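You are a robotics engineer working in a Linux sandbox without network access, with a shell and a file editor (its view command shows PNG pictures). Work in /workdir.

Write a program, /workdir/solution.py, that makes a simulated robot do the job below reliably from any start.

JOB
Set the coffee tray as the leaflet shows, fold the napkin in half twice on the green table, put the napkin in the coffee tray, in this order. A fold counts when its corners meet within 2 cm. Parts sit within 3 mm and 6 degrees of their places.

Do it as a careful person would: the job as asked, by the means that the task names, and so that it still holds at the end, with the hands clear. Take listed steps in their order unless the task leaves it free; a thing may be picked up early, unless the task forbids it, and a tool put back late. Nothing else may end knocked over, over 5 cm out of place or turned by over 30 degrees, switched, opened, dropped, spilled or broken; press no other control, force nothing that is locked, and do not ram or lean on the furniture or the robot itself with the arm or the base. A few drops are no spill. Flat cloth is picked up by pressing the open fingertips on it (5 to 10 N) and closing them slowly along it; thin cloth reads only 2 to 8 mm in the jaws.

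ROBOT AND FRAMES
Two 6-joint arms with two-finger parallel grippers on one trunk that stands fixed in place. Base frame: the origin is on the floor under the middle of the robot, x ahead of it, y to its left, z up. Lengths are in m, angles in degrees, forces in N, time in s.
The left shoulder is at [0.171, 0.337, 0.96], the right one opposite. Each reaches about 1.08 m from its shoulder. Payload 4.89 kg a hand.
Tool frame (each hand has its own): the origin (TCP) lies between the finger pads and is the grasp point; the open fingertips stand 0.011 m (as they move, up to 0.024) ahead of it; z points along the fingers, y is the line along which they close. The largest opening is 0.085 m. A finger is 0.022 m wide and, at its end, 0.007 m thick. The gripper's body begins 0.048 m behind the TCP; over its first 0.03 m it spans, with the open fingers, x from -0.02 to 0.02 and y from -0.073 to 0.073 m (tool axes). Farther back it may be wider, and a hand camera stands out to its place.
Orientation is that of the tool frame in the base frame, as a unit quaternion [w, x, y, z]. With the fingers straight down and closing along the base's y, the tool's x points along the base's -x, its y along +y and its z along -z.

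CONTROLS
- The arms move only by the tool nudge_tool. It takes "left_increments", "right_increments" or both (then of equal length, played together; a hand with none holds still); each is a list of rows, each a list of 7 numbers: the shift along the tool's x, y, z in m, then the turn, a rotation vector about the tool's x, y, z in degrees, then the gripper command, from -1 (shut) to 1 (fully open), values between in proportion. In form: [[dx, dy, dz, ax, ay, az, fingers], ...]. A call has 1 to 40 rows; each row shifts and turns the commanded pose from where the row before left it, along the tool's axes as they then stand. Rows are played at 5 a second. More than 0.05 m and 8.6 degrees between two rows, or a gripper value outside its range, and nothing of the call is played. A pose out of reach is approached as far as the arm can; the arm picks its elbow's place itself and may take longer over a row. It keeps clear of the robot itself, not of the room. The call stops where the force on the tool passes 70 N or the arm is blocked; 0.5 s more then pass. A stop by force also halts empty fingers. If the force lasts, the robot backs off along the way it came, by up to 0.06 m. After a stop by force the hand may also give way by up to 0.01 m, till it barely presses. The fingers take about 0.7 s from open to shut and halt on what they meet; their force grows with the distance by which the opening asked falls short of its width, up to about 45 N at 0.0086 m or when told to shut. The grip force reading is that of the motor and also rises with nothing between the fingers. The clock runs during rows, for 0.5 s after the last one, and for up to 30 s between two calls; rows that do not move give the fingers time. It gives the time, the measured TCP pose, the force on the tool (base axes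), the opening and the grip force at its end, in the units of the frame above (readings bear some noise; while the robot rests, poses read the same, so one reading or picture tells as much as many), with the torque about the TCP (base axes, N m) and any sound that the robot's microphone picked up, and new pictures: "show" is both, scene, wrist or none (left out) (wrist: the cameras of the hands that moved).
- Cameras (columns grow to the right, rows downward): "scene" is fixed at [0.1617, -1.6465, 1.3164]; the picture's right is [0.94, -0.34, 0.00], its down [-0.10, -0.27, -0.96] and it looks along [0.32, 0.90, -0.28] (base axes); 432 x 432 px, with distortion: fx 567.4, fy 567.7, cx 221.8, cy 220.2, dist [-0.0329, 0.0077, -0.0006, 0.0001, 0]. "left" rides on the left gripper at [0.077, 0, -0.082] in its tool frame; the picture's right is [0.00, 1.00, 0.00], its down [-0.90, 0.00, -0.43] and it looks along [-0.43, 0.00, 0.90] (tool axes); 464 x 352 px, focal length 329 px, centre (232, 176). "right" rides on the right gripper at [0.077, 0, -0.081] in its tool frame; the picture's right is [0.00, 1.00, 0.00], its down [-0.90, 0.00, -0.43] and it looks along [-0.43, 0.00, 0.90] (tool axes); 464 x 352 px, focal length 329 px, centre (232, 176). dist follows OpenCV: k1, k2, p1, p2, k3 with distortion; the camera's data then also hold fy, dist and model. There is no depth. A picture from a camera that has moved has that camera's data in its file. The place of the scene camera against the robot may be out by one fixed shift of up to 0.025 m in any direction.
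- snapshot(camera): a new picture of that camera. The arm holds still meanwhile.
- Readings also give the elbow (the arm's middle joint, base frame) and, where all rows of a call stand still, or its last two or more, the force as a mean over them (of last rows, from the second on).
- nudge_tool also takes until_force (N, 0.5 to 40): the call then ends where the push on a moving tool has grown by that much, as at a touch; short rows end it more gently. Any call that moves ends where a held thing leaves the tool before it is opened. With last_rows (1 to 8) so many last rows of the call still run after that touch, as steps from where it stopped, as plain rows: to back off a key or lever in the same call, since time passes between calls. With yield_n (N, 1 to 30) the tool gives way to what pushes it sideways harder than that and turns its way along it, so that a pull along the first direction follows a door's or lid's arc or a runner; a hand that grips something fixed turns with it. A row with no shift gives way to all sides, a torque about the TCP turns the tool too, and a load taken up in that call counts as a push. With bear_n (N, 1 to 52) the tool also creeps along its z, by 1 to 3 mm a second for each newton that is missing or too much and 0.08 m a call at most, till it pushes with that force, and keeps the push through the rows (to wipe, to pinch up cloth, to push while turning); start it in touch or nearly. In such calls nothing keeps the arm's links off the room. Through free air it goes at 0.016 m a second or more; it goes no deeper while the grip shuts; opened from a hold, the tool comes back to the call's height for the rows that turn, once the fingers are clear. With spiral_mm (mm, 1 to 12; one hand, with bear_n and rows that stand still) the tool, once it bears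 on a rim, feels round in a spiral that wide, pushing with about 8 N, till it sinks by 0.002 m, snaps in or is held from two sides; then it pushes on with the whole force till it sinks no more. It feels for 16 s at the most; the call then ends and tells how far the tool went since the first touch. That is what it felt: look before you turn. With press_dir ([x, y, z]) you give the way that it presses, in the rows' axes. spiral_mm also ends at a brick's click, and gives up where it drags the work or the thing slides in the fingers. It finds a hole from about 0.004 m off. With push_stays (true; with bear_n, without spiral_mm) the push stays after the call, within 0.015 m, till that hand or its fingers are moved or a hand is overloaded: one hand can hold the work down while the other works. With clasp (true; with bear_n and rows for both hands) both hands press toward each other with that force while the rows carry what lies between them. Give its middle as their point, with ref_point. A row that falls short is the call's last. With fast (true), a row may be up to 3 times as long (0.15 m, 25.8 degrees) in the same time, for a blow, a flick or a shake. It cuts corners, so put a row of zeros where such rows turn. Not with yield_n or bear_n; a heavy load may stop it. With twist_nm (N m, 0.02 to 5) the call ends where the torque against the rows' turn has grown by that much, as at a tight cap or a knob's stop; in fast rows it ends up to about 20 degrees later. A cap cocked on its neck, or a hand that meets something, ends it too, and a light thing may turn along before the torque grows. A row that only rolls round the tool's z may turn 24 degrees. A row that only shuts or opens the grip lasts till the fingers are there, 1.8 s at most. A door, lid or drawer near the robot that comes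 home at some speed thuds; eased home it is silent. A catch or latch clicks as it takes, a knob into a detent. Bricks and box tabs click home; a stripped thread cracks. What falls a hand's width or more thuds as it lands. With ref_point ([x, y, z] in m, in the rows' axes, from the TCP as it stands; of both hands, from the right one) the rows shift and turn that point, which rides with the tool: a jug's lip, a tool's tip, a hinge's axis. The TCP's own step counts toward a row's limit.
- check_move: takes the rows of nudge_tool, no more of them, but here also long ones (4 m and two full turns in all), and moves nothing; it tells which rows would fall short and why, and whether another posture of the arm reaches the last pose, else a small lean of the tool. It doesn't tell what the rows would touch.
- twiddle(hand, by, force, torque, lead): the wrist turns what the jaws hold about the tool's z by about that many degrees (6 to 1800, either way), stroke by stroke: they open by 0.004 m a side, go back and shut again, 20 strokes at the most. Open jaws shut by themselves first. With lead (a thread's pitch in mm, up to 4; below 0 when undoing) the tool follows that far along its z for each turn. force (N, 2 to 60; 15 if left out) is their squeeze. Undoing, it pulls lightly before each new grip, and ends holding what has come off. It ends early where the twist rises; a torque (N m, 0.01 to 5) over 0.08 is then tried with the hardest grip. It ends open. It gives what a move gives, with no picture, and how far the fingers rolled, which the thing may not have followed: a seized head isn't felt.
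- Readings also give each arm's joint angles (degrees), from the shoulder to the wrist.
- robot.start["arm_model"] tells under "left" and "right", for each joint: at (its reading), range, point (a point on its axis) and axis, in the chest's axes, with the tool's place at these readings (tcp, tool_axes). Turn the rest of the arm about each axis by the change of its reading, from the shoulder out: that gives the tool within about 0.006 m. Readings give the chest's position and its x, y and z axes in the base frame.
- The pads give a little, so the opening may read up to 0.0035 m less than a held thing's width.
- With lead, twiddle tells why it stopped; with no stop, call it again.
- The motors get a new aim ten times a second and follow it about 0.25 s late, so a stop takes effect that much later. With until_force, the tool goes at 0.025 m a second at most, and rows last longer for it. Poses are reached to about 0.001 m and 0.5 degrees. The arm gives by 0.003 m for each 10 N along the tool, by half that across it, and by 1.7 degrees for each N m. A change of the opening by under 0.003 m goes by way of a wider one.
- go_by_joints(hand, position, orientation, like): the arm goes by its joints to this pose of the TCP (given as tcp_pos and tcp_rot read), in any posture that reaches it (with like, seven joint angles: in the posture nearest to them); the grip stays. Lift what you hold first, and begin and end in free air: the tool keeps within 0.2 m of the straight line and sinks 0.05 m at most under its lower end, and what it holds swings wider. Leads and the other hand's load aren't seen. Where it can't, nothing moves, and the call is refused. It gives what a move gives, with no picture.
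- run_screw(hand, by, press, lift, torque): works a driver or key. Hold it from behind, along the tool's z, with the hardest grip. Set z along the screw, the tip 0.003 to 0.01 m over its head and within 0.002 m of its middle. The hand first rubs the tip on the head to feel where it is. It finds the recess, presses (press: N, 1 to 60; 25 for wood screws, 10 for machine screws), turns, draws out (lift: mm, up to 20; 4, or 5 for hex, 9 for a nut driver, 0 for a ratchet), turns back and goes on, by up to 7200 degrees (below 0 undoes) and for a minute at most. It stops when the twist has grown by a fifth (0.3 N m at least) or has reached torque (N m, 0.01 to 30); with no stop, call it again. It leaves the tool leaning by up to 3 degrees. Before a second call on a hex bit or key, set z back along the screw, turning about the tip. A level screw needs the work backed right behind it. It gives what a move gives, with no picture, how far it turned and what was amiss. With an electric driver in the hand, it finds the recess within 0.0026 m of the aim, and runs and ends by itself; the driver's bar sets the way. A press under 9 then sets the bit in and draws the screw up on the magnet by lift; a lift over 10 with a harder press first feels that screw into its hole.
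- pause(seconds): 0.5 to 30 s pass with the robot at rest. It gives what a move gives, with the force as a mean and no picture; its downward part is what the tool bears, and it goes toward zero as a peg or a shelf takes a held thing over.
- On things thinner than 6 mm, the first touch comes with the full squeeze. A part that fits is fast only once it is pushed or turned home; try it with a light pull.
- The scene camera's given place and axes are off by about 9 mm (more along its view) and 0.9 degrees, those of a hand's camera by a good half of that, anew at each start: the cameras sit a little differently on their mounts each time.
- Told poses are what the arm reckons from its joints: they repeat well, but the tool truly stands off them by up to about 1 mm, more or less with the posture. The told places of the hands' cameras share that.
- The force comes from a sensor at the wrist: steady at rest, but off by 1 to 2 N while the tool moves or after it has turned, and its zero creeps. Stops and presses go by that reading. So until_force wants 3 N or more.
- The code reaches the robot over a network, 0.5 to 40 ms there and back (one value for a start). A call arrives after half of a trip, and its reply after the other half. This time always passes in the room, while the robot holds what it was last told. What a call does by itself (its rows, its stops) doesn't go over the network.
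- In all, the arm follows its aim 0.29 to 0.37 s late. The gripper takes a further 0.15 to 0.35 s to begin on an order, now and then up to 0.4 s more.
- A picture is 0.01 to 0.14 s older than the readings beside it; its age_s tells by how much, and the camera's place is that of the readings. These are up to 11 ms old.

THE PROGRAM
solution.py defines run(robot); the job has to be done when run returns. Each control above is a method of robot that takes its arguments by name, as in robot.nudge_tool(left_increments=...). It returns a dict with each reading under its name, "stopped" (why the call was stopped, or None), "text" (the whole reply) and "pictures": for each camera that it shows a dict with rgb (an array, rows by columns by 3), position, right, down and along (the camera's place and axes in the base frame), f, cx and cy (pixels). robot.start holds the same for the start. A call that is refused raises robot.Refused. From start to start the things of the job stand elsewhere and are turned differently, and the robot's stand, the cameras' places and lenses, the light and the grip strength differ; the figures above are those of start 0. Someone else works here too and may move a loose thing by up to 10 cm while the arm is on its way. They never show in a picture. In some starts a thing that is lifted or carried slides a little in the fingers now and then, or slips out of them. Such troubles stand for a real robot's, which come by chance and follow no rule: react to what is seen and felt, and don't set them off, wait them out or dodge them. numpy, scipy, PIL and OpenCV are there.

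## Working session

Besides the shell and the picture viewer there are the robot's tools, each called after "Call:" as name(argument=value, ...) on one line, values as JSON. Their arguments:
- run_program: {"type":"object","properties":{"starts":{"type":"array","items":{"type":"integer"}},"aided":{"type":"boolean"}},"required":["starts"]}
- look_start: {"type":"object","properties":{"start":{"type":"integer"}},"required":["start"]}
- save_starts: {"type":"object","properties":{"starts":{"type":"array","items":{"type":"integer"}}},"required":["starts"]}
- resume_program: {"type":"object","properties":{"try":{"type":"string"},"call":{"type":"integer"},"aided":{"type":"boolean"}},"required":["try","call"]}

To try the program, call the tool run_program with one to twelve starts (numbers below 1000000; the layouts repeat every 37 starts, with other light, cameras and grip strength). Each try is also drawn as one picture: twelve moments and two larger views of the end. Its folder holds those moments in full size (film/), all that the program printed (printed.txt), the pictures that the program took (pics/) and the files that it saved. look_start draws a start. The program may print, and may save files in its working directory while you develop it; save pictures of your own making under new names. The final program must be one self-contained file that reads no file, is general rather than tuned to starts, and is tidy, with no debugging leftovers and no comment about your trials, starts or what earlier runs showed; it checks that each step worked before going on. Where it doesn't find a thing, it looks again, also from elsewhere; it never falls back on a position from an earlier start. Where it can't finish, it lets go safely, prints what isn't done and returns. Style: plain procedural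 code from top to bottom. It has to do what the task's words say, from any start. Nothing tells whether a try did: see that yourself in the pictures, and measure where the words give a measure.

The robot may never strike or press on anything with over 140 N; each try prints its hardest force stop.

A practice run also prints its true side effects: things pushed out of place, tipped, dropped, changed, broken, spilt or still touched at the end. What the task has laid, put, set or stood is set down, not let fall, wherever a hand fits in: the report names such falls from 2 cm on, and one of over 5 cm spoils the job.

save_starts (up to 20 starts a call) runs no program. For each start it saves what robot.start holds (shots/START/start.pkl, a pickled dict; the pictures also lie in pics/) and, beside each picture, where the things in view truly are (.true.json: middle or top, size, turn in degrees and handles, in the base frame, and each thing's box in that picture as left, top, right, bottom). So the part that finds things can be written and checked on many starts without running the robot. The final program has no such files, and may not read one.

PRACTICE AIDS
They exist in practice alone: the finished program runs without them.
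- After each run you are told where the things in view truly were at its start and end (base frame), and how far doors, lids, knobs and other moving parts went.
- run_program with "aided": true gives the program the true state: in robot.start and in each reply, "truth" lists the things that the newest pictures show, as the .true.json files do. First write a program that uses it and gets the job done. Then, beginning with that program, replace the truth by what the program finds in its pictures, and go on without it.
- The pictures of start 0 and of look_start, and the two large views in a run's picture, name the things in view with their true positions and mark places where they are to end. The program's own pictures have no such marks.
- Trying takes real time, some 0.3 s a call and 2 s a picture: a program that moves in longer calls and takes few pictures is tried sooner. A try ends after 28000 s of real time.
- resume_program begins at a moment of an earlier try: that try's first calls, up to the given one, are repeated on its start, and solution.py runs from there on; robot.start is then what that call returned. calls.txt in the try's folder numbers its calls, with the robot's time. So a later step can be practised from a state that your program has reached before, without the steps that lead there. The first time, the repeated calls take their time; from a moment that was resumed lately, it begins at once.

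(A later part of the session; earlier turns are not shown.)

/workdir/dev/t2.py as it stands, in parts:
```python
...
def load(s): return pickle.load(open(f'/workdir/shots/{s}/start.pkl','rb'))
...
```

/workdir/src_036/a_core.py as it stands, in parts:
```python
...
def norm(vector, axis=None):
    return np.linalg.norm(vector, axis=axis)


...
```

Call:
run_program(starts=[101,102,103,104,105,106])

```text
start 101: the program ran to its end; ended at 668 s after 312 calls; force stops 0; side effects: none; picture: runs/037_start101/film.png
truly, at the start (base frame, m): coffee beaker middle [0.646, 0.304, 0.768], turned 40.0 degrees; coffee beaker middle [0.578, 0.2, 0.768], turned -154.0 degrees; coffee beaker middle [0.846, 0.221, 0.768], turned -107.0 degrees; sugar pot middle [0.906, 0.362, 0.763], turned -23.0 degrees; sugar pot lid middle [0.811, 0.364, 0.755], turned 43.0 degrees; milk carafe middle [0.696, 0.195, 0.783], turned 172.0 degrees; napkin middle [0.759, 0.014, 0.74], its own corners [[0.592, 0.159, 0.741], [0.613, -0.142, 0.741], [0.917, -0.126, 0.741], [0.895, 0.176, 0.741]], 100% lying open; green table top [0.935, -0.02, 0.74], turned -90.0 degrees; coffee tray top [0.791, -0.361, 0.746], turned -90.0 degrees; coffee tray middle [0.76, -0.33, 0.749], turned -90.0 degrees
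truly, at the end (base frame, m): coffee beaker middle [0.654, -0.327, 0.774], turned -3.0 degrees; coffee beaker middle [0.653, -0.232, 0.774], turned 32.0 degrees; coffee beaker middle [0.655, -0.423, 0.774], turned -163.0 degrees; sugar pot middle [0.831, -0.217, 0.769], turned -180.0 degrees; sugar pot lid middle [0.831, -0.217, 0.8], turned -115.0 degrees; milk carafe middle [0.74, -0.218, 0.789], turned 145.0 degrees; napkin middle [0.781, -0.362, 0.75], its own corners [[0.712, -0.433, 0.749], [0.716, -0.432, 0.747], [0.709, -0.434, 0.747], [0.711, -0.432, 0.748]], 28% lying open; green table top [0.935, -0.02, 0.74], turned -90.0 degrees; coffee tray top [0.788, -0.357, 0.746], turned -89.0 degrees
Done: the tray is set and the folded napkin lies in it.

start 102: the program ran to its end; ended at 571 s after 269 calls; force stops 0; side effects: none; picture: runs/037_start102/film.png
truly, at the start (base frame, m): coffee beaker middle [0.758, 0.214, 0.768], turned -87.0 degrees; coffee beaker middle [0.652, 0.226, 0.768], turned -94.0 degrees; coffee beaker middle [0.627, 0.3, 0.768], turned -172.0 degrees; sugar pot middle [0.85, 0.217, 0.763], turned 109.0 degrees; sugar pot lid middle [0.909, 0.333, 0.755], turned 116.0 degrees; milk carafe middle [0.944, 0.426, 0.783], turned 4.0 degrees; napkin middle [0.802, -0.007, 0.74], its own corners [[0.644, 0.149, 0.741], [0.646, -0.153, 0.741], [0.95, -0.157, 0.741], [0.948, 0.146, 0.741]], 100% lying open; green table top [0.935, -0.02, 0.74], turned -90.0 degrees; coffee tray top [0.791, -0.361, 0.746], turned -90.0 degrees; coffee tray middle [0.76, -0.33, 0.749], turned -90.0 degrees
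truly, at the end (base frame, m): coffee beaker middle [0.657, -0.427, 0.774], turned -131.0 degrees; coffee beaker middle [0.656, -0.237, 0.774], turned -146.0 degrees; coffee beaker middle [0.657, -0.333, 0.774], turned 144.0 degrees; sugar pot middle [0.833, -0.224, 0.769], turned 118.0 degrees; sugar pot lid middle [0.833, -0.224, 0.8], turned 79.0 degrees; milk carafe middle [0.743, -0.225, 0.789], turned 1.0 degrees; napkin middle [0.785, -0.37, 0.749], its own corners [[0.714, -0.444, 0.748], [0.721, -0.441, 0.747], [0.715, -0.442, 0.748], [0.713, -0.439, 0.748]], 27% lying open; green table top [0.935, -0.02, 0.74], turned -90.0 degrees; coffee tray top [0.79, -0.363, 0.746], turned -90.0 degrees
Done: the tray is set and the folded napkin lies in it.

start 103: the program ran to its end; ended at 602 s after 294 calls; force stops 0; side effects: none; picture: runs/037_start103/film.png
truly, at the start (base frame, m): coffee beaker middle [0.778, 0.253, 0.768], turned -144.0 degrees; coffee beaker middle [0.691, 0.386, 0.768], turned 29.0 degrees; coffee beaker middle [0.883, 0.443, 0.768], turned 106.0 degrees; sugar pot middle [0.964, 0.294, 0.763], turned -72.0 degrees; sugar pot lid middle [0.706, 0.482, 0.755], turned 109.0 degrees; milk carafe middle [0.767, 0.361, 0.783], turned -93.0 degrees; napkin middle [0.816, 0.057, 0.74], its own corners [[0.65, 0.204, 0.741], [0.669, -0.098, 0.741], [0.972, -0.084, 0.741], [0.953, 0.218, 0.741]], 100% lying open; green table top [0.985, 0.03, 0.74], turned -90.0 degrees; coffee tray top [0.841, -0.311, 0.746], turned -90.0 degrees; coffee tray middle [0.81, -0.28, 0.749], turned -90.0 degrees
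truly, at the end (base frame, m): coffee beaker middle [0.706, -0.181, 0.774], turned -168.0 degrees; coffee beaker middle [0.704, -0.276, 0.774], turned -10.0 degrees; coffee beaker middle [0.703, -0.37, 0.774], turned 47.0 degrees; sugar pot middle [0.882, -0.169, 0.769], turned -113.0 degrees; sugar pot lid middle [0.882, -0.169, 0.8], turned 57.0 degrees; milk carafe middle [0.792, -0.168, 0.789], turned -134.0 degrees; napkin middle [0.833, -0.311, 0.751], its own corners [[0.764, -0.378, 0.749], [0.766, -0.384, 0.747], [0.761, -0.384, 0.747], [0.763, -0.375, 0.748]], 28% lying open; green table top [0.985, 0.03, 0.74], turned -90.0 degrees; coffee tray top [0.838, -0.308, 0.746], turned -90.0 degrees
Done: the tray is set and the folded napkin lies in it.

start 104: the program ran to its end; ended at 571 s after 266 calls; force stops 0; side effects: none; picture: runs/037_start104/film.png
truly, at the start (base frame, m): coffee beaker middle [0.91, 0.222, 0.768], turned -49.0 degrees; coffee beaker middle [0.748, 0.183, 0.768], turned -102.0 degrees; coffee beaker middle [0.844, 0.427, 0.768], turned -161.0 degrees; sugar pot middle [0.65, 0.198, 0.763], turned 167.0 degrees; sugar pot lid middle [0.638, 0.301, 0.755], turned -105.0 degrees; milk carafe middle [0.765, 0.283, 0.783], turned 110.0 degrees; napkin middle [0.76, -0.06, 0.74], its own corners [[0.594, 0.087, 0.741], [0.612, -0.214, 0.741], [0.916, -0.202, 0.741], [0.898, 0.1, 0.741]], 100% lying open; green table top [0.935, -0.07, 0.74], turned -90.0 degrees; coffee tray top [0.791, -0.411, 0.746], turned -90.0 degrees; coffee tray middle [0.76, -0.38, 0.749], turned -90.0 degrees
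truly, at the end (base frame, m): coffee beaker middle [0.659, -0.384, 0.774], turned -107.0 degrees; coffee beaker middle [0.656, -0.289, 0.774], turned -130.0 degrees; coffee beaker middle [0.662, -0.478, 0.774], turned 127.0 degrees; sugar pot middle [0.833, -0.271, 0.769], turned 133.0 degrees; sugar pot lid middle [0.833, -0.271, 0.8], turned -144.0 degrees; milk carafe middle [0.743, -0.272, 0.789], turned 61.0 degrees; napkin middle [0.79, -0.417, 0.75], its own corners [[0.721, -0.488, 0.749], [0.726, -0.49, 0.747], [0.718, -0.49, 0.747], [0.72, -0.485, 0.748]], 27% lying open; green table top [0.935, -0.07, 0.74], turned -90.0 degrees; coffee tray top [0.793, -0.41, 0.746], turned -88.0 degrees; coffee tray middle [0.761, -0.38, 0.749], turned -88.0 degrees
Done: the tray is set and the folded napkin lies in it.

start 105: the program ran to its end; ended at 668 s after 317 calls; force stops 0; side effects: none; picture: runs/037_start105/film.png
truly, at the start (base frame, m): coffee beaker middle [0.654, 0.297, 0.768], turned 64.0 degrees; coffee beaker middle [0.775, 0.363, 0.768], turned -113.0 degrees; coffee beaker middle [0.759, 0.449, 0.768], turned -30.0 degrees; sugar pot middle [0.634, 0.404, 0.763], turned 0.0 degrees; sugar pot lid middle [0.864, 0.541, 0.755], turned 73.0 degrees; milk carafe middle [0.896, 0.32, 0.783], turned 66.0 degrees; napkin middle [0.819, 0.101, 0.74], its own corners [[0.669, 0.264, 0.741], [0.656, -0.038, 0.741], [0.96, -0.056, 0.741], [0.972, 0.246, 0.741]], 100% lying open; green table top [0.935, 0.08, 0.74], turned -90.0 degrees; coffee tray top [0.791, -0.261, 0.746], turned -90.0 degrees; coffee tray middle [0.76, -0.23, 0.749], turned -90.0 degrees
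truly, at the end (base frame, m): coffee beaker middle [0.654, -0.134, 0.774], turned 39.0 degrees; coffee beaker middle [0.655, -0.228, 0.774], turned -127.0 degrees; coffee beaker middle [0.655, -0.323, 0.774], turned -91.0 degrees; sugar pot middle [0.833, -0.12, 0.769], turned -23.0 degrees; sugar pot lid middle [0.833, -0.12, 0.8], turned 29.0 degrees; milk carafe middle [0.741, -0.12, 0.789], turned 69.0 degrees; napkin middle [0.783, -0.264, 0.753], its own corners [[0.717, -0.336, 0.748], [0.722, -0.332, 0.747], [0.716, -0.332, 0.747], [0.716, -0.331, 0.748]], 25% lying open; green table top [0.935, 0.08, 0.74], turned -90.0 degrees; coffee tray top [0.789, -0.259, 0.746], turned -90.0 degrees
Done: the tray is set and the folded napkin lies in it.

start 106: the program ran to its end; ended at 626 s after 302 calls; force stops 0; side effects: none; picture: runs/037_start106/film.png
truly, at the start (base frame, m): coffee beaker middle [0.836, 0.374, 0.768], turned -143.0 degrees; coffee beaker middle [0.892, 0.122, 0.768], turned 79.0 degrees; coffee beaker middle [0.679, 0.306, 0.768], turned -95.0 degrees; sugar pot middle [0.713, 0.433, 0.763], turned -102.0 degrees; sugar pot lid middle [0.84, 0.223, 0.755], turned 122.0 degrees; milk carafe middle [0.736, 0.105, 0.783], turned -5.0 degrees; napkin middle [0.79, -0.111, 0.74], its own corners [[0.621, 0.033, 0.741], [0.646, -0.268, 0.741], [0.949, -0.25, 0.741], [0.924, 0.052, 0.741]], 100% lying open; green table top [0.935, -0.12, 0.74], turned -90.0 degrees; coffee tray top [0.791, -0.461, 0.746], turned -90.0 degrees; coffee tray middle [0.76, -0.43, 0.749], turned -90.0 degrees
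truly, at the end (base frame, m): coffee beaker middle [0.66, -0.527, 0.774], turned 146.0 degrees; coffee beaker middle [0.659, -0.433, 0.774], turned 24.0 degrees; coffee beaker middle [0.658, -0.338, 0.774], turned -136.0 degrees; sugar pot middle [0.834, -0.322, 0.769], turned -160.0 degrees; sugar pot lid middle [0.834, -0.322, 0.8], turned 72.0 degrees; milk carafe middle [0.744, -0.323, 0.789], turned -35.0 degrees; napkin middle [0.786, -0.469, 0.75], its own corners [[0.714, -0.543, 0.749], [0.725, -0.543, 0.747], [0.719, -0.543, 0.747], [0.715, -0.54, 0.748]], 27% lying open; green table top [0.935, -0.12, 0.74], turned -90.0 degrees; coffee tray top [0.793, -0.461, 0.746], turned -89.0 degrees; coffee tray middle [0.762, -0.431, 0.749], turned -89.0 degrees
Done: the tray is set and the folded napkin lies in it.
```

```bash
cd /workdir && cp solution.py dev/solution_037.py && grep -H "RES not there\|RES stranger" runs/0[23]*/log.txt | cut -c1-190 | head -30; echo; grep "RES tray\|^tray\|RES spiral\|RES insert\|RES end\|RES in tray" runs/036_start13/log.txt | cut -c1-150; ls runs/037_start101 runs/037_start101/pics | head -20; cat runs/037_start101/printed.txt
```

```text
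runs/024_start0/log.txt:RES not there beaker 1.0 [ 0.747 -0.429  0.758] [ 0.6966 -0.4296  0.758 ]
runs/024_start3/log.txt:RES not there carafe 1.0 [ 0.757 -0.477  0.758] [ 0.6988 -0.4816  0.758 ]
runs/024_start4/log.txt:RES not there carafe 1.0 [ 0.754 -0.326  0.758] [ 0.6973 -0.329   0.758 ]
runs/034_start1/log.txt:RES not there carafe 0.3068912945232505 [0.8082 0.2236 0.74  ] [0.7959 0.2374 0.74  ]
runs/035_start12/log.txt:RES not there carafe 0.2512698582214839 [0.6273 0.176  0.74  ] [0.6438 0.1595 0.74  ]

RES insert sugar pot 12.6 [0.7, 0.2, -0.1]
RES spiral sugar pot 2.6 stopped in row 5 (right hand): it sank and bears again, or is held from two sides; the commanded pose is now the measured one
tray [ 0.8556 -0.2731  1.3164] 0.9602649006622517
RES end sugar pot ([0.928, -0.166, 0.769], 0, [0.746, 0.792]) [0.855, -0.276, 0.749] -89.0
tray [ 0.8555 -0.2732  1.3244] 0.9731543624161074
RES end sugar pot ([0.928, -0.166, 0.769], 0, [0.746, 0.792]) [0.855, -0.276, 0.749] -89.0
RES insert lid -3.9 [-0.2, -0.4, 0.0]
tray [ 0.8553 -0.2734  1.3116] 0.9666666666666667
RES end lid ([0.928, -0.166, 0.8], 0, [0.785, 0.815]) [0.855, -0.276, 0.749] -89.0
tray [ 0.8553 -0.273   1.3487] 0.959731543624161
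RES end lid ([0.928, -0.166, 0.8], 0, [0.785, 0.815]) [0.855, -0.276, 0.749] -89.0
RES insert carafe 6.1 [0.3, -0.5, 1.5]
RES spiral carafe -0.4 stopped in row 5 (right hand): it sank and bears again, or is held from two sides; the commanded pose is now the measured one
tray [ 0.8545 -0.27    1.3337] 0.9333333333333333
RES end carafe ([0.837, -0.165, 0.789], 0, [0.746, 0.832]) [0.854, -0.273, 0.749] -89.0
tray [ 0.8543 -0.27    1.3458] 0.92
RES end carafe ([0.837, -0.165, 0.789], 0, [0.746, 0.832]) [0.854, -0.273, 0.749] -89.0
RES insert beaker 0.7 [0.3, -0.7, 0.4]
tray [ 0.8535 -0.2694  1.1459] 0.9328859060402684
RES end beaker ([0.747, -0.179, 0.774], 0, [0.746, 0.802]) [0.853, -0.273, 0.749] -89.0
RES insert beaker 6.9 [1.7, -0.9, -0.6]
RES spiral beaker -1.3 stopped in row 5 (right hand): it sank and bears again, or is held from two sides; the commanded pose is now the measured one
tray [ 0.8523 -0.269   0.6508] 0.94
RES end beaker ([0.749, -0.274, 0.774], 0, [0.746, 0.802]) [0.852, -0.272, 0.749] -89.0
tray [ 0.8521 -0.269   0.6081] 0.94
RES end beaker ([0.749, -0.274, 0.774], 0, [0.746, 0.802]) [0.852, -0.272, 0.749] -89.0
RES insert beaker 12.2 [0.2, -0.3, 0.5]
RES spiral beaker 3.5 stopped in row 5 (right hand): it sank and bears again, or is held from two sides; the commanded pose is now the measured one
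tray [ 0.8451 -0.2699 -1.8011] 0.9072847682119205
RES end beaker ([0.739, -0.365, 0.774], 0, [0.746, 0.802]) [0.845, -0.273, 0.749] -92.0
tray [ 0.8454 -0.2699 -1.8027] 0.9395973154362416
RES end beaker ([0.739, -0.365, 0.774], 0, [0.746, 0.802]) [0.845, -0.273, 0.749] -92.0
tray [ 0.8451 -0.2699 -1.7646] 0.94
RES in tray #354 [[-80, -76, 2], [-69, -80, 1], [-74, -81, 2], [-82, -71, 2]] 16 0.766 
runs/037_start101:
calls.txt
film
film.png
pics
printed.txt
solution.py

runs/037_start101/pics:
000_left.json
000_left.png
000_right.json
000_right.png
000_scene.json
000_scene.png
003_right.json
003_right.png
006_right.json
006_right.png
008_right.json
Done: the tray is set and the folded napkin lies in it.
```

```bash
cd /workdir && for s in 12 13 14 17 21 25; do echo "== $s"; grep -E "RES (cloth|free|hang|laid|apex)" runs/036_start$s/log.txt | sed -e 's/.*true/true/' | cut -c1-150; done
```

```text
== 12
true ([[29, 89, 1], [36, -213, 1], [340, -211, 1], [332, 91, 1]], 432, 0.743)
true ([[29, 89, 1], [36, -213, 1], [340, -211, 1], [332, 91, 1]], 432, 0.743)
RES free [[0, 157, 58], [-1, -146, 56], [1, -151, 59], [18, 150, 64]] 
true ([[227, 97, 1], [229, -206, 1], [231, -212, 1], [226, 90, 2]], 309, 0.759)
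true ([[-31, 47, -15], [267, 52, 1], [273, 54, 1], [-27, 47, -8]], 305, 0.759)
true ([[28, 45, 168], [200, 52, 1], [204, 53, 2], [29, 43, 162]], 242, 0.908)
RES apex held 0.021388231933074042 end 0.7492614519970108 aside 0.006112296042662112 pitch 15
true ([[208, 56, 3], [203, 51, 1], [207, 52, 2], [209, 52, 3]], 7, 0.771)
true ([[-30, -24, -18], [-19, -21, -13], [-19, -17, -13], [-21, -15, -10]], 15, 0.762)
RES hang #297 [[-74, 73, 268], [-73, 75, 250], [-78, 74, 251], [-81, 76, 253]] 18 1.014 
RES laid #301 [[-75, -75, 33], [-72, -68, 14], [-77, -69, 13], [-81, -66, 19]] 21 0.779 
== 13
true ([[92, 219, 1], [83, -83, 1], [386, -98, 1], [396, 204, 1]], 432, 0.743)
true ([[43, 215, 1], [34, -83, 1], [337, -99, 1], [346, 201, 1]], 430, 0.743)
true ([[43, 215, 1], [34, -83, 1], [337, -99, 1], [346, 201, 1]], 430, 0.743)
RES free [[-8, 152, 57], [2, -151, 57], [3, -156, 59], [17, 144, 63]] 
true ([[164, 214, 1], [165, -88, 1], [167, -95, 1], [163, 208, 2]], 309, 0.759)
true ([[-27, 145, -8], [273, 143, 1], [280, 145, 1], [-22, 144, 0]], 307, 0.759)
true ([[-27, 145, -8], [273, 143, 1], [280, 145, 1], [-22, 144, 0]], 307, 0.759)
true ([[30, 143, 166], [207, 141, 1], [212, 142, 1], [31, 142, 159]], 246, 0.906)
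RES apex held 0.018222663709193676 end 0.8587079083401628 aside -0.00729665172164018 pitch 0
true ([[223, 134, 3], [211, 140, 1], [216, 141, 2], [223, 130, 2]], 16, 0.772)
true ([[-21, 92, 1], [-23, 80, -9], [-24, 85, -9], [-17, 93, 1]], 17, 0.77)
true ([[-23, 99, -5], [-23, 87, -15], [-24, 92, -15], [-19, 99, -4]], 17, 0.767)
RES hang #344 [[-73, 90, 262], [-62, 73, 259], [-68, 73, 260], [-76, 81, 254]] 20 1.008 
RES laid #348 [[-77, -61, 35], [-67, -72, 22], [-73, -73, 22], [-81, -64, 21]] 20 0.781 
== 14
true ([[33, 49, 1], [45, -253, 1], [349, -247, 1], [337, 55, 1]], 433, 0.743)
true ([[33, 49, 1], [45, -253, 1], [349, -247, 1], [337, 55, 1]], 433, 0.743)
true ([[33, 49, 1], [45, -253, 1], [349, -247, 1], [337, 55, 1]], 433, 0.743)
RES free [[0, 157, 58], [-3, -146, 57], [-3, -151, 58], [16, 150, 63]] 
true ([[228, 56, 1], [230, -246, 1], [231, -253, 1], [228, 50, 2]], 309, 0.759)
true ([[-29, 56, -10], [270, 56, 1], [276, 57, 1], [-25, 56, -2]], 305, 0.759)
true ([[29, 56, 165], [205, 53, 1], [210, 54, 1], [30, 55, 158]], 244, 0.905)
RES apex held 0.022836895368260057 end 0.7548363599923659 aside -0.0013376577051101577 pitch 15
true ([[213, 56, 2], [207, 52, 1], [213, 53, 1], [214, 51, 2]], 7, 0.772)
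true ([[-28, -64, -4], [-21, -70, -11], [-22, -65, -10], [-23, -64, -3]], 12, 0.764)
RES hang #266 [[-77, 86, 264], [-70, 74, 254], [-76, 74, 256], [-78, 76, 255]] 17 1.01 
RES laid #270 [[-75, -66, 34], [-68, -70, 19], [-74, -72, 19], [-76, -68, 21]] 17 0.781 
== 17
true ([[52, 241, 1], [58, -61, 1], [362, -61, 1], [356, 241, 1]], 433, 0.743)
true ([[52, 241, 1], [58, -61, 1], [362, -61, 1], [356, 241, 1]], 433, 0.743)
RES free [[-1, 157, 57], [-2, -146, 57], [0, -150, 62], [14, 150, 63]] 
true ([[227, 246, 1], [231, -56, 1], [231, -61, 1], [225, 241, 2]], 307, 0.759)
true ([[-30, 174, -12], [269, 178, 1], [274, 179, 1], [-26, 172, -5]], 304, 0.759)
true ([[28, 173, 162], [208, 177, 1], [212, 177, 2], [29, 171, 156]], 244, 0.902)
RES apex held 0.024692846128145818 end 0.7526406162552595 aside 0.0021237479663486483 pitch 15
true ([[212, 178, 3], [210, 176, 1], [214, 176, 1], [212, 173, 3]], 5, 0.771)
true ([[-24, 126, -5], [-20, 125, -10], [-20, 129, -10], [-20, 126, -3]], 8, 0.769)
RES hang #326 [[-72, 90, 263], [-70, 80, 251], [-77, 80, 254], [-73, 89, 256]] 16 1.009 
RES laid #330 [[-73, -57, 38], [-70, -67, 17], [-78, -68, 21], [-74, -58, 30]] 23 0.784 
== 21
true ([[66, 190, 1], [113, -109, 1], [413, -66, 2], [367, 231, 1]], 431, 0.748)
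true ([[66, 190, 1], [113, -109, 1], [413, -66, 2], [367, 231, 1]], 431, 0.748)
RES free [[3, 157, 58], [0, -146, 56], [7, -151, 60], [16, 149, 65]] 
true ([[228, 218, 1], [231, -85, 1], [231, -91, 1], [227, 211, 2]], 309, 0.759)
true ([[-30, 134, -11], [270, 136, 1], [276, 136, 1], [-25, 133, -5]], 306, 0.759)
true ([[-30, 134, -11], [270, 136, 1], [276, 136, 1], [-25, 133, -5]], 306, 0.759)
true ([[28, 134, 167], [206, 135, 1], [211, 135, 1], [29, 132, 160]], 247, 0.907)
RES apex held 0.021118236655769174 end 0.7568076121254279 aside 0.0029933286756524393 pitch 15
true ([[216, 140, 3], [208, 134, 1], [213, 135, 1], [217, 135, 2]], 10, 0.768)
true ([[-26, 85, -7], [-18, 78, -11], [-19, 83, -10], [-21, 86, -7]], 11, 0.762)
RES hang #326 [[-77, 87, 263], [-70, 74, 251], [-74, 73, 253], [-78, 75, 256]] 19 1.009 
RES laid #330 [[-78, -61, 35], [-69, -68, 15], [-74, -70, 16], [-78, -68, 22]] 23 0.781 
== 25
true ([[55, 39, 1], [61, -264, 1], [365, -262, 1], [359, 40, 1]], 432, 0.743)
true ([[55, 39, 1], [61, -264, 1], [365, -262, 1], [359, 40, 1]], 432, 0.743)
RES free [[1, 157, 57], [-2, -145, 57], [1, -151, 60], [20, 150, 63]] 
true ([[227, 44, 1], [230, -258, 1], [231, -264, 1], [226, 38, 2]], 308, 0.759)
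true ([[-31, 53, -16], [266, 57, 1], [272, 58, 1], [-27, 53, -9]], 304, 0.759)
true ([[27, 52, 166], [204, 59, 1], [208, 59, 1], [29, 50, 161]], 245, 0.906)
RES apex held 0.024732882631665287 end 0.7491683995208982 aside 0.007155532870440517 pitch 15
true ([[207, 65, 2], [206, 58, 1], [210, 59, 2], [209, 60, 2]], 7, 0.772)
true ([[-28, -73, -9], [-18, -74, -12], [-19, -69, -12], [-22, -71, -8]], 10, 0.769)
RES hang #300 [[-73, 87, 265], [-71, 75, 252], [-76, 74, 255], [-74, 85, 259]] 18 1.011 
RES laid #304 [[-78, -63, 36], [-74, -69, 17], [-80, -70, 19], [-79, -65, 28]] 20 0.782 
```

```bash
cd /workdir && cat > dev/t34.py <<'E'
import pickle,glob,numpy as np,re
# things that jumped between successive truths without being near a hand
for f in sorted(glob.glob('runs/0[123]*/views.pkl')):
    try: V=pickle.load(open(f,'rb'))
    except Exception as e: continue
    s=int(re.search(r'start(\d+)',f).group(1))
    st=pickle.load(open(f'shots/{s%37}/start.pkl','rb'))
    import json
    T0=[]
    for j in glob.glob(f'shots/{s%37}/**/*.true.json',recursive=True):
        d=json.load(open(j)); T0+= d if isinstance(d,list) else d.get('things',[])
    out=set()
    for n,v in sorted(V.items())[:22]:
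        if v['state'].get('placed'): break
        for t in v.get('truth',[]):
            if 'centre' not in t: continue
            c=[np.linalg.norm(np.array(t['centre'])-u['centre']) for u in T0 if u['name']==t['name'] and 'centre' in u]
            if c and min(c)>0.015 and np.linalg.norm(np.array(t['centre'])-v['pose'][0])>0.12 and t['name']!='sugar pot': out.add((t['name'],round(min(c),2)))
    if out: print(f,sorted(out)[:4])
E
python dev/t34.py | head -40; for f in runs/02[6-9]*/log.txt runs/03[0-6]*/log.txt; do grep -A1 "RES apex" $f | tr '\n' ' ' | sed -e 's/RES cloth.*true//' | awk -v f=$f 'NF>3{print f,$0}' | sed -e 's/\([0-9]\.[0-9][0-9][0-9][0-9]\)[0-9]*/\1/g' | cut -c6-210; done
```

```text
runs/023_start3/views.pkl [('coffee beaker', np.float64(0.06))]
runs/023_start4/views.pkl [('coffee beaker', np.float64(0.03))]
runs/023_start8/views.pkl [('coffee beaker', np.float64(0.04))]
runs/024_start0/views.pkl [('coffee beaker', np.float64(0.27))]
runs/024_start3/views.pkl [('coffee beaker', np.float64(0.32))]
runs/024_start4/views.pkl [('coffee beaker', np.float64(0.28))]
runs/025_start13/views.pkl [('napkin', np.float64(0.1)), ('napkin', np.float64(0.12)), ('napkin', np.float64(0.13)), ('napkin', np.float64(0.17))]
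runs/025_start17/views.pkl [('napkin', np.float64(0.05)), ('napkin', np.float64(0.07)), ('napkin', np.float64(0.09)), ('napkin', np.float64(0.13))]
runs/025_start22/views.pkl [('napkin', np.float64(0.12)), ('napkin', np.float64(0.14))]
runs/025_start4/views.pkl [('napkin', np.float64(0.04)), ('napkin', np.float64(0.05)), ('napkin', np.float64(0.07)), ('napkin', np.float64(0.11))]
runs/026_start13/views.pkl [('napkin', np.float64(0.17))]
runs/026_start2/views.pkl [('napkin', np.float64(0.05)), ('napkin', np.float64(0.06)), ('napkin', np.float64(0.11)), ('napkin', np.float64(0.14))]
runs/026_start21/views.pkl [('napkin', np.float64(0.09)), ('napkin', np.float64(0.11)), ('napkin', np.float64(0.12)), ('napkin', np.float64(0.16))]
runs/026_start22/views.pkl [('napkin', np.float64(0.11)), ('napkin', np.float64(0.14))]
runs/026_start29/views.pkl [('napkin', np.float64(0.06)), ('napkin', np.float64(0.07)), ('napkin', np.float64(0.12)), ('napkin', np.float64(0.15))]
runs/026_start35/views.pkl [('napkin', np.float64(0.1)), ('napkin', np.float64(0.12)), ('napkin', np.float64(0.13)), ('napkin', np.float64(0.17))]
runs/026_start7/views.pkl [('napkin', np.float64(0.08)), ('napkin', np.float64(0.09)), ('napkin', np.float64(0.13)), ('napkin', np.float64(0.16))]
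runs/026_start8/views.pkl [('napkin', np.float64(0.07)), ('napkin', np.float64(0.08)), ('napkin', np.float64(0.13)), ('napkin', np.float64(0.16))]
runs/027_start13/views.pkl [('napkin', np.float64(0.16))]
runs/027_start2/views.pkl [('napkin', np.float64(0.05)), ('napkin', np.float64(0.06)), ('napkin', np.float64(0.11))]
runs/027_start21/views.pkl [('napkin', np.float64(0.09)), ('napkin', np.float64(0.12)), ('napkin', np.float64(0.16))]
runs/027_start29/views.pkl [('napkin', np.float64(0.05)), ('napkin', np.float64(0.06)), ('napkin', np.float64(0.07)), ('napkin', np.float64(0.11))]
runs/027_start35/views.pkl [('napkin', np.float64(0.1)), ('napkin', np.float64(0.13))]
runs/027_start8/views.pkl [('napkin', np.float64(0.06)), ('napkin', np.float64(0.07)), ('napkin', np.float64(0.08)), ('napkin', np.float64(0.13))]
runs/030_start13/views.pkl [('napkin', np.float64(0.05)), ('napkin', np.float64(0.12)), ('napkin', np.float64(0.13)), ('napkin', np.float64(0.15))]
runs/030_start17/views.pkl [('napkin', np.float64(0.05)), ('napkin', np.float64(0.08)), ('napkin', np.float64(0.1)), ('napkin', np.float64(0.13))]
runs/030_start2/views.pkl [('napkin', np.float64(0.04)), ('napkin', np.float64(0.05)), ('napkin', np.float64(0.07)), ('napkin', np.float64(0.11))]
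runs/030_start21/views.pkl [('napkin', np.float64(0.09)), ('napkin', np.float64(0.13)), ('napkin', np.float64(0.16))]
runs/030_start35/views.pkl [('napkin', np.float64(0.1)), ('napkin', np.float64(0.13)), ('napkin', np.float64(0.17))]
runs/030_start8/views.pkl [('napkin', np.float64(0.06)), ('napkin', np.float64(0.07)), ('napkin', np.float64(0.09)), ('napkin', np.float64(0.13))]
runs/032_start2/views.pkl [('napkin', np.float64(0.05)), ('napkin', np.float64(0.14)), ('napkin', np.float64(0.15))]
runs/033_start2/views.pkl [('napkin', np.float64(0.05)), ('napkin', np.float64(0.14)), ('napkin', np.float64(0.74))]
runs/034_start1/views.pkl [('coffee beaker', np.float64(0.34)), ('milk carafe', np.float64(0.09))]
runs/034_start12/views.pkl [('milk carafe', np.float64(0.3))]
runs/034_start14/views.pkl [('milk carafe', np.float64(0.59))]
runs/034_start19/views.pkl [('coffee beaker', np.float64(0.65))]
runs/034_start24/views.pkl [('coffee beaker', np.float64(0.52))]
runs/034_start25/views.pkl [('coffee beaker', np.float64(0.61))]
runs/035_start1/views.pkl [('coffee beaker', np.float64(0.63))]
runs/035_start12/views.pkl [('coffee beaker', np.float64(0.45))]
026_start2/log.txt RES apex held 0.0272 end 0.7974 aside 0.0004 pitch 10   #70 168.7 left [0.8015 0.1211 0.7797] -> [0.8015, 0.1206, 0.7797] [1.2, 2.1, -5.1] 0.0029 5.7  
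026_start21/log.txt RES apex held 0.0266 end 0.7465 aside 0.0002 pitch 15   #72 151.5 left [0.7525 0.1224 0.7793] -> [0.7529, 0.1224, 0.7792] [3.3, -4.5, -2.6] 0.0029 5.8  
026_start29/log.txt RES apex held 0.0303 end 0.7873 aside 0.0059 pitch 15   #74 165.5 left [0.7933 0.1291 0.7793] -> [0.7938, 0.1283, 0.7805] [-1.6, -1.7, -0.1] 0.0029 7.7  
026_start35/log.txt RES apex held 0.0286 end 0.7487 aside -0.0021 pitch 15   #72 144.2 left [0.7547 0.0737 0.7793] -> [0.7546, 0.074, 0.7788] [-1.2, 0.6, 0.9] 0.0022 29.8  
026_start7/log.txt RES apex held 0.0251 end 0.8035 aside -0.0067 pitch 15   #68 151.8 left [0.8095 0.0695 0.7793] -> [0.8087, 0.0693, 0.7792] [1.6, 1.3, -2.9] 0.0019 43.0  
026_start8/log.txt RES apex held 0.0260 end 0.7976 aside -0.0078 pitch 10   #70 147.8 left [0.8017 0.1188 0.7797] -> [0.8018, 0.1199, 0.7795] [-5.7, 5.0, 2.7] 0.0025 19.6  
027_start2/log.txt RES apex held 0.0271 end 0.7919 aside -0.0001 pitch 15   #70 143.7 left [0.7979 0.1176 0.7793] -> [0.798, 0.1184, 0.779] [1.5, 1.6, -5.0] 0.0019 31.6  
027_start21/log.txt RES apex held 0.0299 end 0.7408 aside 0.0088 pitch 15   #72 144.2 left [0.7468 0.1282 0.7793] -> [0.7466, 0.1289, 0.7792] [4.1, -5.1, -2.3] 0.002 35.0  
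027_start29/log.txt RES apex held 0.0271 end 0.7927 aside 0.0045 pitch 10   #70 142.4 left [0.7968 0.1292 0.7797] -> [0.7968, 0.128, 0.7796] [-1.2, -1.6, -1.9] 0.0019 38.1  
027_start8/log.txt RES apex held 0.0251 end 0.7897 aside 0.0006 pitch 15   #71 142.9 left [0.7957 0.1292 0.7793] -> [0.7952, 0.1289, 0.7786] [-5.2, 4.8, 3.0] 0.0021 6.4  
029_start0/log.txt RES apex held 0.0291 end 0.7367 aside 0.0049 pitch 15   #282 564.9 left [0.7428 0.0463 0.7793] -> [0.7431, 0.0466, 0.7794] [-3.1, 0.0, 1.7] 0.002 44.6  
029_start16/log.txt RES apex held 0.0289 end 0.7426 aside 0.0033 pitch 15   #265 518.8 left [0.7487 0.0445 0.7793] -> [0.7487, 0.0446, 0.7783] [2.1, 0.2, 0.0] 0.002 30.9  
029_start17/log.txt RES apex held 0.0298 end 0.7401 aside 0.0063 pitch 15   #308 590.1 left [0.7462 0.1763 0.7793] -> [0.7465, 0.1763, 0.7797] [-1.3, 1.8, -0.9] 0.002 41.5  
029_start2/log.txt RES apex held 0.0279 end 0.7934 aside 0.0112 pitch 10   #298 564.3 left [0.7975 0.125  0.7797] -> [0.7972, 0.1252, 0.78] [1.2, 1.4, -3.6] 0.0019 32.0  
029_start3/log.txt RES apex held 0.0279 end 0.7409 aside 0.0093 pitch 15   #279 562.1 left [0.7469 0.0482 0.7793] -> [0.7465, 0.0474, 0.7787] [2.2, 0.1, 3.2] 0.002 29.1  
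030_start13/log.txt RES apex held 0.0293 end 0.8385 aside -0.0033 pitch 5   #84 162.4 left [0.8405 0.1215 0.78  ] -> [0.8408, 0.1215, 0.7798] [1.9, 0.8, -2.6] 0.0023 20.0  
030_start17/log.txt RES apex held 0.0301 end 0.7419 aside 0.0051 pitch 15   #71 144.1 left [0.748  0.1736 0.7793] -> [0.7482, 0.1737, 0.7788] [-1.4, 1.7, -0.8] 0.002 41.3  
030_start2/log.txt RES apex held 0.0267 end 0.7951 aside 0.0042 pitch 10   #70 144.4 left [0.7992 0.1229 0.7797] -> [0.799, 0.1231, 0.7795] [1.3, 1.6, -5.2] 0.0019 31.6  
030_start21/log.txt RES apex held 0.0283 end 0.7434 aside 0.0057 pitch 15   #72 142.9 left [0.7494 0.1254 0.7793] -> [0.7493, 0.1253, 0.7787] [3.7, -4.5, -2.5] 0.002 34.7  
030_start35/log.txt RES apex held 0.0279 end 0.7449 aside 0.0047 pitch 15   #72 139.9 left [0.751  0.0757 0.7793] -> [0.751, 0.0751, 0.7779] [-0.5, 0.9, 1.1] 0.0019 29.9  
030_start8/log.txt RES apex held 0.0231 end 0.7975 aside -0.0044 pitch 10   #70 138.0 left [0.8016 0.121  0.7797] -> [0.8013, 0.121, 0.7798] [-5.5, 4.6, 2.8] 0.0025 20.0  
031_start1/log.txt RES apex held 0.0286 end 0.7958 aside 0.0057 pitch 15   #238 460.7 left [0.8018 0.0472 0.7793] -> [0.8013, 0.0471, 0.7793] [-1.8, -1.6, 2.9] 0.0019 40.6  
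031_start10/log.txt RES apex held 0.0263 end 0.7471 aside -0.0010 pitch 15   #248 478.7 left [0.7532 0.0415 0.7793] -> [0.753, 0.0418, 0.7794] [-0.6, -3.2, 1.5] 0.002 29.0  
031_start12/log.txt RES apex held 0.0263 end 0.7435 aside 0.0078 pitch 15   #264 496.6 left [0.7495 0.0435 0.7793] -> [0.7495, 0.043, 0.7787] [3.1, 0.2, -1.5] 0.0019 43.5  
031_start14/log.txt RES apex held 0.0293 end 0.7449 aside 0.0046 pitch 15   #287 539.8 left [0.7509 0.0456 0.7793] -> [0.7508, 0.0452, 0.7793] [-5.6, 0.5, -4.4] 0.0025 19.9  
031_start19/log.txt RES apex held 0.0282 end 0.7424 aside 0.0026 pitch 15   #239 473.8 left [0.7485 0.0423 0.7793] -> [0.7476, 0.0423, 0.779] [0.0, 0.3, -0.6] 0.002 27.8  
031_start24/log.txt RES apex held 0.0266 end 0.7529 aside 0.0026 pitch 15   #259 537.8 left [0.7589 0.0443 0.7793] -> [0.7581, 0.0445, 0.7794] [-4.0, -0.8, 3.2] 0.0021 27.4  
036_start12/log.txt RES apex held 0.0213 end 0.7492 aside 0.0061 pitch 15   #276 528.8 left [0.7552 0.04   0.7793] -> [0.7544, 0.0404, 0.7791] [0.7, -0.5, 0.0] 0.0019 43.4  
036_start13/log.txt RES apex held 0.0182 end 0.8587 aside -0.0072 pitch 0   #316 594.6 left [0.8587 0.1267 0.7801] -> [0.8584, 0.1259, 0.7816] [0.7, 0.3, 1.8] 0.0019 20.0  
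036_start14/log.txt RES apex held 0.0228 end 0.7548 aside -0.0013 pitch 15   #245 452.8 left [0.7608 0.0406 0.7793] -> [0.7602, 0.039, 0.7793] [-6.0, 0.3, -2.4] 0.0025 19.8  
036_start17/log.txt RES apex held 0.0246 end 0.7526 aside 0.0021 pitch 15   #304 602.2 left [0.7586 0.1626 0.7793] -> [0.7584, 0.1624, 0.7798] [-1.7, 2.4, 1.4] 0.002 42.2  
036_start21/log.txt RES apex held 0.0211 end 0.7568 aside 0.0029 pitch 15   #305 581.6 left [0.7628 0.1226 0.7793] -> [0.7622, 0.1226, 0.7794] [3.7, -4.1, -0.8] 0.002 34.4  
036_start25/log.txt RES apex held 0.0247 end 0.7491 aside 0.0071 pitch 15   #279 555.0 left [0.7551 0.045  0.7793] -> [0.7547, 0.0454, 0.7791] [0.5, 0.0, -1.7] 0.002 41.4  
```

```bash
cd /workdir && cat > dev/t35.py <<'E'
import glob,re,ast,numpy as np
for f in sorted(glob.glob('runs/0[23]*/log.txt')):
    if f[5:8]<'027': continue
    L=[l for l in open(f) if l.startswith('RES')]
    for i,l in enumerate(L):
        if l.startswith('RES apex'):
            w=l.split(); held,end,aside,pitch=float(w[3]),float(w[5]),float(w[7]),int(w[9])
            def tr(l):
                m=re.search(r'RES cloth #\d+ (.*) true (.*)',l)
                if not m: return None,None
                return ast.literal_eval(m.group(1)),ast.literal_eval(m.group(2))
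            e0,t0=tr(L[i-2]) if 'cloth' in L[i-2] else (None,None)
            j=i-2
            while 'RES cloth' not in L[j]: j-=1
            e0,t0=tr(L[j]); e1,t1=tr(L[i-1]); e2,t2=tr(L[i+1])
            if not(t0 and t1 and t2): continue
            c0=np.array(t0[0]); c1=np.array(t1[0]); c2=np.array(t2[0])
            top=c1[:,2]>50
            d=c2[top].mean(0)-c2[~top].mean(0)
            fin=[x for x in L[i:] if x.startswith('RES in tray')]
            print(f[5:16],'pitch',pitch,'held %.0f aside %+.0f'%(held*1e3,aside*1e3),'d',d[:2],'spread',t2[1],
              '| near err y',e0[0][0][1]-c0[top,1].max(),'far0 err',np.array(e0[0][3])-c0[~top,:2].max(0),'far1 err',np.array(e1[0][3])-c1[~top,:2].max(0),'moved',(c2[~top]-c1[~top]).mean(0)[:2],'held y shift',(c1[top]-c0[top]).mean(0)[1],fin and fin[0].split()[-2])
E
python dev/t35.py
```

```text
027_start2/ pitch 15 held 27 aside -0 d [0.5 1.5] spread 6 | near err y 1 far0 err [2 0] far1 err [1 1] moved [ 0.  -0.5] held y shift -4.0 9
027_start21 pitch 15 held 30 aside +9 d [-2.   5.5] spread 9 | near err y 2 far0 err [2 1] far1 err [3 2] moved [ 2.5 -0.5] held y shift -2.0 13
027_start29 pitch 10 held 27 aside +5 d [-1.  1.] spread 5 | near err y 6 far0 err [2 3] far1 err [2 2] moved [0.5 0. ] held y shift -1.0 13
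027_start8/ pitch 15 held 25 aside +1 d [ 2.5 -5.5] spread 24 | near err y 6 far0 err [2 2] far1 err [ 0 -1] moved [-0.5 -4.5] held y shift -2.0 []
029_start0/ pitch 15 held 29 aside +5 d [-9.  2.] spread 12 | near err y 3 far0 err [-1  1] far1 err [-1  1] moved [2. 0.] held y shift -1.0 13
029_start16 pitch 15 held 29 aside +3 d [-3.  1.] spread 6 | near err y 4 far0 err [2 2] far1 err [1 1] moved [0.  0.5] held y shift 0.0 11
029_start17 pitch 15 held 30 aside +6 d [-6.   1.5] spread 10 | near err y 2 far0 err [0 1] far1 err [0 0] moved [0.5 0.5] held y shift 0.5 18
029_start2/ pitch 10 held 28 aside +11 d [-4.  7.] spread 12 | near err y 1 far0 err [2 0] far1 err [2 1] moved [ 1.5 -0.5] held y shift 0.0 24
029_start3/ pitch 15 held 28 aside +9 d [-6.5  5.5] spread 11 | near err y 0 far0 err [ 1 -1] far1 err [2 2] moved [2. 0.] held y shift -0.5 9
030_start13 pitch 5 held 29 aside -3 d [ 3.5 -9.5] spread 15 | near err y 5 far0 err [2 3] far1 err [ 1 -2] moved [-1.  1.] held y shift -0.5 16
030_start17 pitch 15 held 30 aside +5 d [-1.5 -5. ] spread 8 | near err y 5 far0 err [0 0] far1 err [ 1 -1] moved [0.  0.5] held y shift -1.0 11
030_start2/ pitch 10 held 27 aside +4 d [4.  1.5] spread 7 | near err y 2 far0 err [3 0] far1 err [2 1] moved [ 1.  -0.5] held y shift -1.0 11
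030_start21 pitch 15 held 28 aside +6 d [0.  1.5] spread 7 | near err y 1 far0 err [2 1] far1 err [0 1] moved [0. 0.] held y shift -2.0 10
030_start35 pitch 15 held 28 aside +5 d [-2.  -1.5] spread 6 | near err y 4 far0 err [-1  1] far1 err [-1  2] moved [1.  0.5] held y shift -1.0 7
030_start8/ pitch 10 held 23 aside -4 d [ 9.  -5.5] spread 13 | near err y 4 far0 err [2 2] far1 err [ 0 -2] moved [0. 0.] held y shift -0.5 15
031_start1/ pitch 15 held 29 aside +6 d [-1.   1.5] spread 5 | near err y 3 far0 err [0 2] far1 err [-1  2] moved [0. 0.] held y shift -1.0 8
031_start10 pitch 15 held 26 aside -1 d [1.5 0.5] spread 6 | near err y 4 far0 err [0 3] far1 err [0 2] moved [1. 0.] held y shift -2.0 8
031_start12 pitch 15 held 26 aside +8 d [3. 2.] spread 7 | near err y 3 far0 err [3 0] far1 err [2 1] moved [1. 0.] held y shift -0.5 214
031_start14 pitch 15 held 29 aside +5 d [0.5 2.5] spread 6 | near err y 2 far0 err [0 0] far1 err [0 2] moved [0.5 0. ] held y shift -0.5 9
031_start19 pitch 15 held 28 aside +3 d [-2.5  0.5] spread 7 | near err y 4 far0 err [0 1] far1 err [-1  1] moved [0. 0.] held y shift -0.5 10
031_start24 pitch 15 held 27 aside +3 d [ 4.5 -2. ] spread 9 | near err y 5 far0 err [2 2] far1 err [3 2] moved [0.5 0. ] held y shift -0.5 12
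036_start12 pitch 15 held 21 aside +6 d [3.5 2.5] spread 7 | near err y 2 far0 err [ 3 -1] far1 err [2 1] moved [ 3. -1.] held y shift -3.0 15
036_start13 pitch 0 held 18 aside -7 d [ 9.5 -8.5] spread 16 | near err y 4 far0 err [1 3] far1 err [ 0 -1] moved [ 4. -1.] held y shift -2.0 16
036_start14 pitch 15 held 23 aside -1 d [3.5 1. ] spread 7 | near err y 1 far0 err [0 0] far1 err [1 1] moved [ 2.5 -1. ] held y shift -0.5 9
036_start17 pitch 15 held 25 aside +2 d [ 0.  -0.5] spread 5 | near err y 2 far0 err [-1  1] far1 err [0 0] moved [ 2. -1.] held y shift -1.0 7
036_start21 pitch 15 held 21 aside +3 d [6. 3.] spread 10 | near err y 1 far0 err [2 1] far1 err [2 2] moved [ 2.  -0.5] held y shift -0.5 10
036_start25 pitch 15 held 25 aside +7 d [0. 4.] spread 7 | near err y 0 far0 err [ 1 -1] far1 err [1 0] moved [ 2.  -0.5] held y shift -2.0 6
```

```bash
cd /workdir && python dev/t35.py | python -c "
import sys,re,numpy as np
R=[]
for l in sys.stdin:
    m=re.search(r'pitch (\d+) held (\d+) aside (\S+) d \[\s*(\S+)\s+(\S+?)\s*\]',l); R.append([float(x) for x in m.groups()])
R=np.array(R); p,h,a,dx,dy=R.T
for name,X,y in (('dx',np.c_[np.ones(len(R)),h-26,15-p],dx),('dy',np.c_[np.ones(len(R)),a,15-p],dy),('dy',np.c_[np.ones(len(R)),a],dy)):
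    b=np.linalg.lstsq(X,y,rcond=None)[0]; print(name,b.round(2),y.std().round(1),(y-X@b).std().round(1))
"
grep -A3 "RES apex" runs/036_start13/log.txt | cut -c1-200; grep "RES cloth" runs/036_start13/log.txt | cut -c1-220
```

```text
dx [ 0.51 -0.93  0.27] 4.3 2.7
dy [-1.71  0.66 -0.21] 4.0 2.4
dy [-2.41  0.76] 4.0 2.4
RES apex held 0.018222663709193676 end 0.8587079083401628 aside -0.00729665172164018 pitch 0
  #316 594.6 left [0.8587 0.1267 0.7801] -> [0.8584, 0.1259, 0.7816] [0.7, 0.3, 1.8] 0.0019 20.0 
  #316 594.6 right [0.8587 0.0075 0.7801] -> [0.8588, 0.0079, 0.7805] [-0.9, -0.6, -0.5] 0.0023 8.5 
  #317 597.3 left [0.8584 0.1259 0.7816] -> [0.8584, 0.126, 0.7817] [0.6, 0.6, -2.2] 0.0175 0.1 
RES cloth #270 ([[90, 223], [80, -79], [385, -96], [397, 208]], [302, 305, 303, 307]) true ([[92, 219, 1], [83, -83, 1], [386, -98, 1], [396, 204, 1]], 432, 0.743)
RES cloth #277 ([[41, 219], [32, -79], [335, -96], [346, 205]], [299, 304, 301, 306]) true ([[43, 215, 1], [34, -83, 1], [337, -99, 1], [346, 201, 1]], 430, 0.743)
RES cloth #281 ([[999, 999], [34, -81], [336, -97], [999, 999]], [999, 303, 999, 999]) true ([[43, 215, 1], [34, -83, 1], [337, -99, 1], [346, 201, 1]], 430, 0.743)
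RES cloth #298 ([[20, 209], [13, -96], [167, -92], [166, 218]], [306, 155, 310, 146]) true ([[164, 214, 1], [165, -88, 1], [167, -95, 1], [163, 208, 2]], 309, 0.759)
RES cloth #305 ([[999, 999], [999, 999], [283, -7], [281, 148]], [999, 999, 155, 999]) true ([[-27, 145, -8], [273, 143, 1], [280, 145, 1], [-22, 144, 0]], 307, 0.759)
RES cloth #307 ([[4, 149], [4, 2], [283, -7], [281, 148]], [148, 278, 155, 276]) true ([[-27, 145, -8], [273, 143, 1], [280, 145, 1], [-22, 144, 0]], 307, 0.759)
RES cloth #315 ([[110, 142], [110, 13], [217, -13], [212, 141]], [129, 110, 154, 102]) true ([[30, 143, 166], [207, 141, 1], [212, 142, 1], [31, 142, 159]], 246, 0.906)
RES cloth #322 ([[78, 162], [75, -2], [216, -15], [227, 143]], [164, 142, 158, 151]) true ([[223, 134, 3], [211, 140, 1], [216, 141, 2], [223, 130, 2]], 16, 0.772)
RES cloth #329 ([[5, 91], [5, -60], [128, -51], [132, 94]], [152, 124, 145, 128]) true ([[-21, 92, 1], [-23, 80, -9], [-24, 85, -9], [-17, 93, 1]], 17, 0.77)
RES cloth #336 ([[5, 97], [5, -57], [115, -55], [128, 97]], [153, 111, 153, 124]) true ([[-23, 99, -5], [-23, 87, -15], [-24, 92, -15], [-19, 99, -4]], 17, 0.767)
```

```bash
cd /workdir && cat > dev/t36.py <<'E'
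import glob,re,ast,numpy as np
R=[]
def tr(l):
    m=re.search(r'RES cloth #\d+ (.*) true (.*)',l)
    return (ast.literal_eval(m.group(1)),ast.literal_eval(m.group(2))) if m else (None,None)
for f in sorted(glob.glob('runs/0[23]*/log.txt')):
    if f[5:8]<'027' or '027_start8' in f: continue
    L=[l for l in open(f) if l.startswith('RES')]
    for i,l in enumerate(L):
        if l.startswith('RES apex'):
            w=l.split(); held,end,aside,pitch=float(w[3]),float(w[5]),float(w[7]),int(w[9])
            j=i-2
            while 'RES cloth' not in L[j]: j-=1
            e0,t0=tr(L[j]); e1,t1=tr(L[i-1]); e2,t2=tr(L[i+1])
            if not(t0 and t1 and t2): continue
            c0=np.array(t0[0]); c1=np.array(t1[0]); c2=np.array(t2[0]); top=c1[:,2]>50
            d=c2[top].mean(0)-c2[~top].mean(0); e0=np.array(e0[0]); e1=np.array(e1[0])
            R.append([aside*1e3-d[1],aside*1e3,e0[3,1]-e0[0,1],e0[2,1]-e0[1,1],c0[~top,1].mean()-c0[top,1].mean(),15-pitch,e1[3,1]-e1[0,1] if e1[0,1]!=999 else np.nan])
R=np.array(R); print(R.round(1)); y=R[:,0]
for c in ([],[1],[2],[3],[2,3],[4],[2,5]):
    X=np.c_[np.ones(len(R)),R[:,c]]; b=np.linalg.lstsq(X,y,rcond=None)[0]; print(c,b.round(2),(y-X@b).std().round(1))
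E
python dev/t36.py
```

```text
[[-1.7 -0.2 -7.   7.  -5.5  0.   0. ]
 [ 3.3  8.8  3.  -5.   4.5  0.   3. ]
 [ 3.6  4.6  3.  -6.   5.   5.   4. ]
 [ 3.   5.   3.  -5.   5.   0.   3. ]
 [ 2.4  3.4 -1.  -8.   1.   0.   3. ]
 [ 4.9  6.4  4.  -5.   5.5  0.   3. ]
 [ 4.3 11.3  7.  -3.   7.5  5.   4. ]
 [ 3.8  9.3  2.  -6.   3.5  0.   3. ]
 [ 6.2 -3.3  2.  -6.   3.5 10.   5. ]
 [10.2  5.2  7.  -2.  11.   0.   4. ]
 [ 2.8  4.3  3.  -6.   4.5  5.   3. ]
 [ 4.3  5.8  4.  -4.   5.   0.   4. ]
 [ 6.2  4.7  6.  -2.   8.5  0.   4. ]
 [ 1.  -4.5  0.  -7.   2.   5.   1. ]
 [ 4.3  5.8  3.  -7.   4.   0.   4. ]
 [-1.6 -1.1  0.  -9.   1.5  0.   2. ]
 [ 5.9  7.9  3.  -6.   5.5  0.   4. ]
 [ 2.2  4.7  2.  -5.   3.5  0.   1. ]
 [ 2.1  2.6  3.  -6.   5.5  0.   2. ]
 [ 4.6  2.6 -2.  -8.   2.   0.   4. ]
 [ 3.6  6.1  4.  -5.   6.   0.   3. ]
 [ 1.2 -7.3 -1.  -9.  -0.5 15.  -1. ]
 [-2.3 -1.3  0.  -8.   0.5  0.  -1. ]
 [ 2.6  2.1  4.  -2.   5.5  0.   1. ]
 [-0.   3.   2.  -5.   2.5  0.   1. ]
 [ 3.2  7.2  4.  -3.   4.5  0.   2. ]]
[] [3.07] 2.6
[1] [2.05 0.29] 2.3
[2] [1.72 0.61] 2.0
[3] [3.3  0.05] 2.6
[2, 3] [2.11 0.61 0.08] 2.0
[4] [0.45 0.67] 1.6
[2, 5] [1.61 0.61 0.05] 2.0
```

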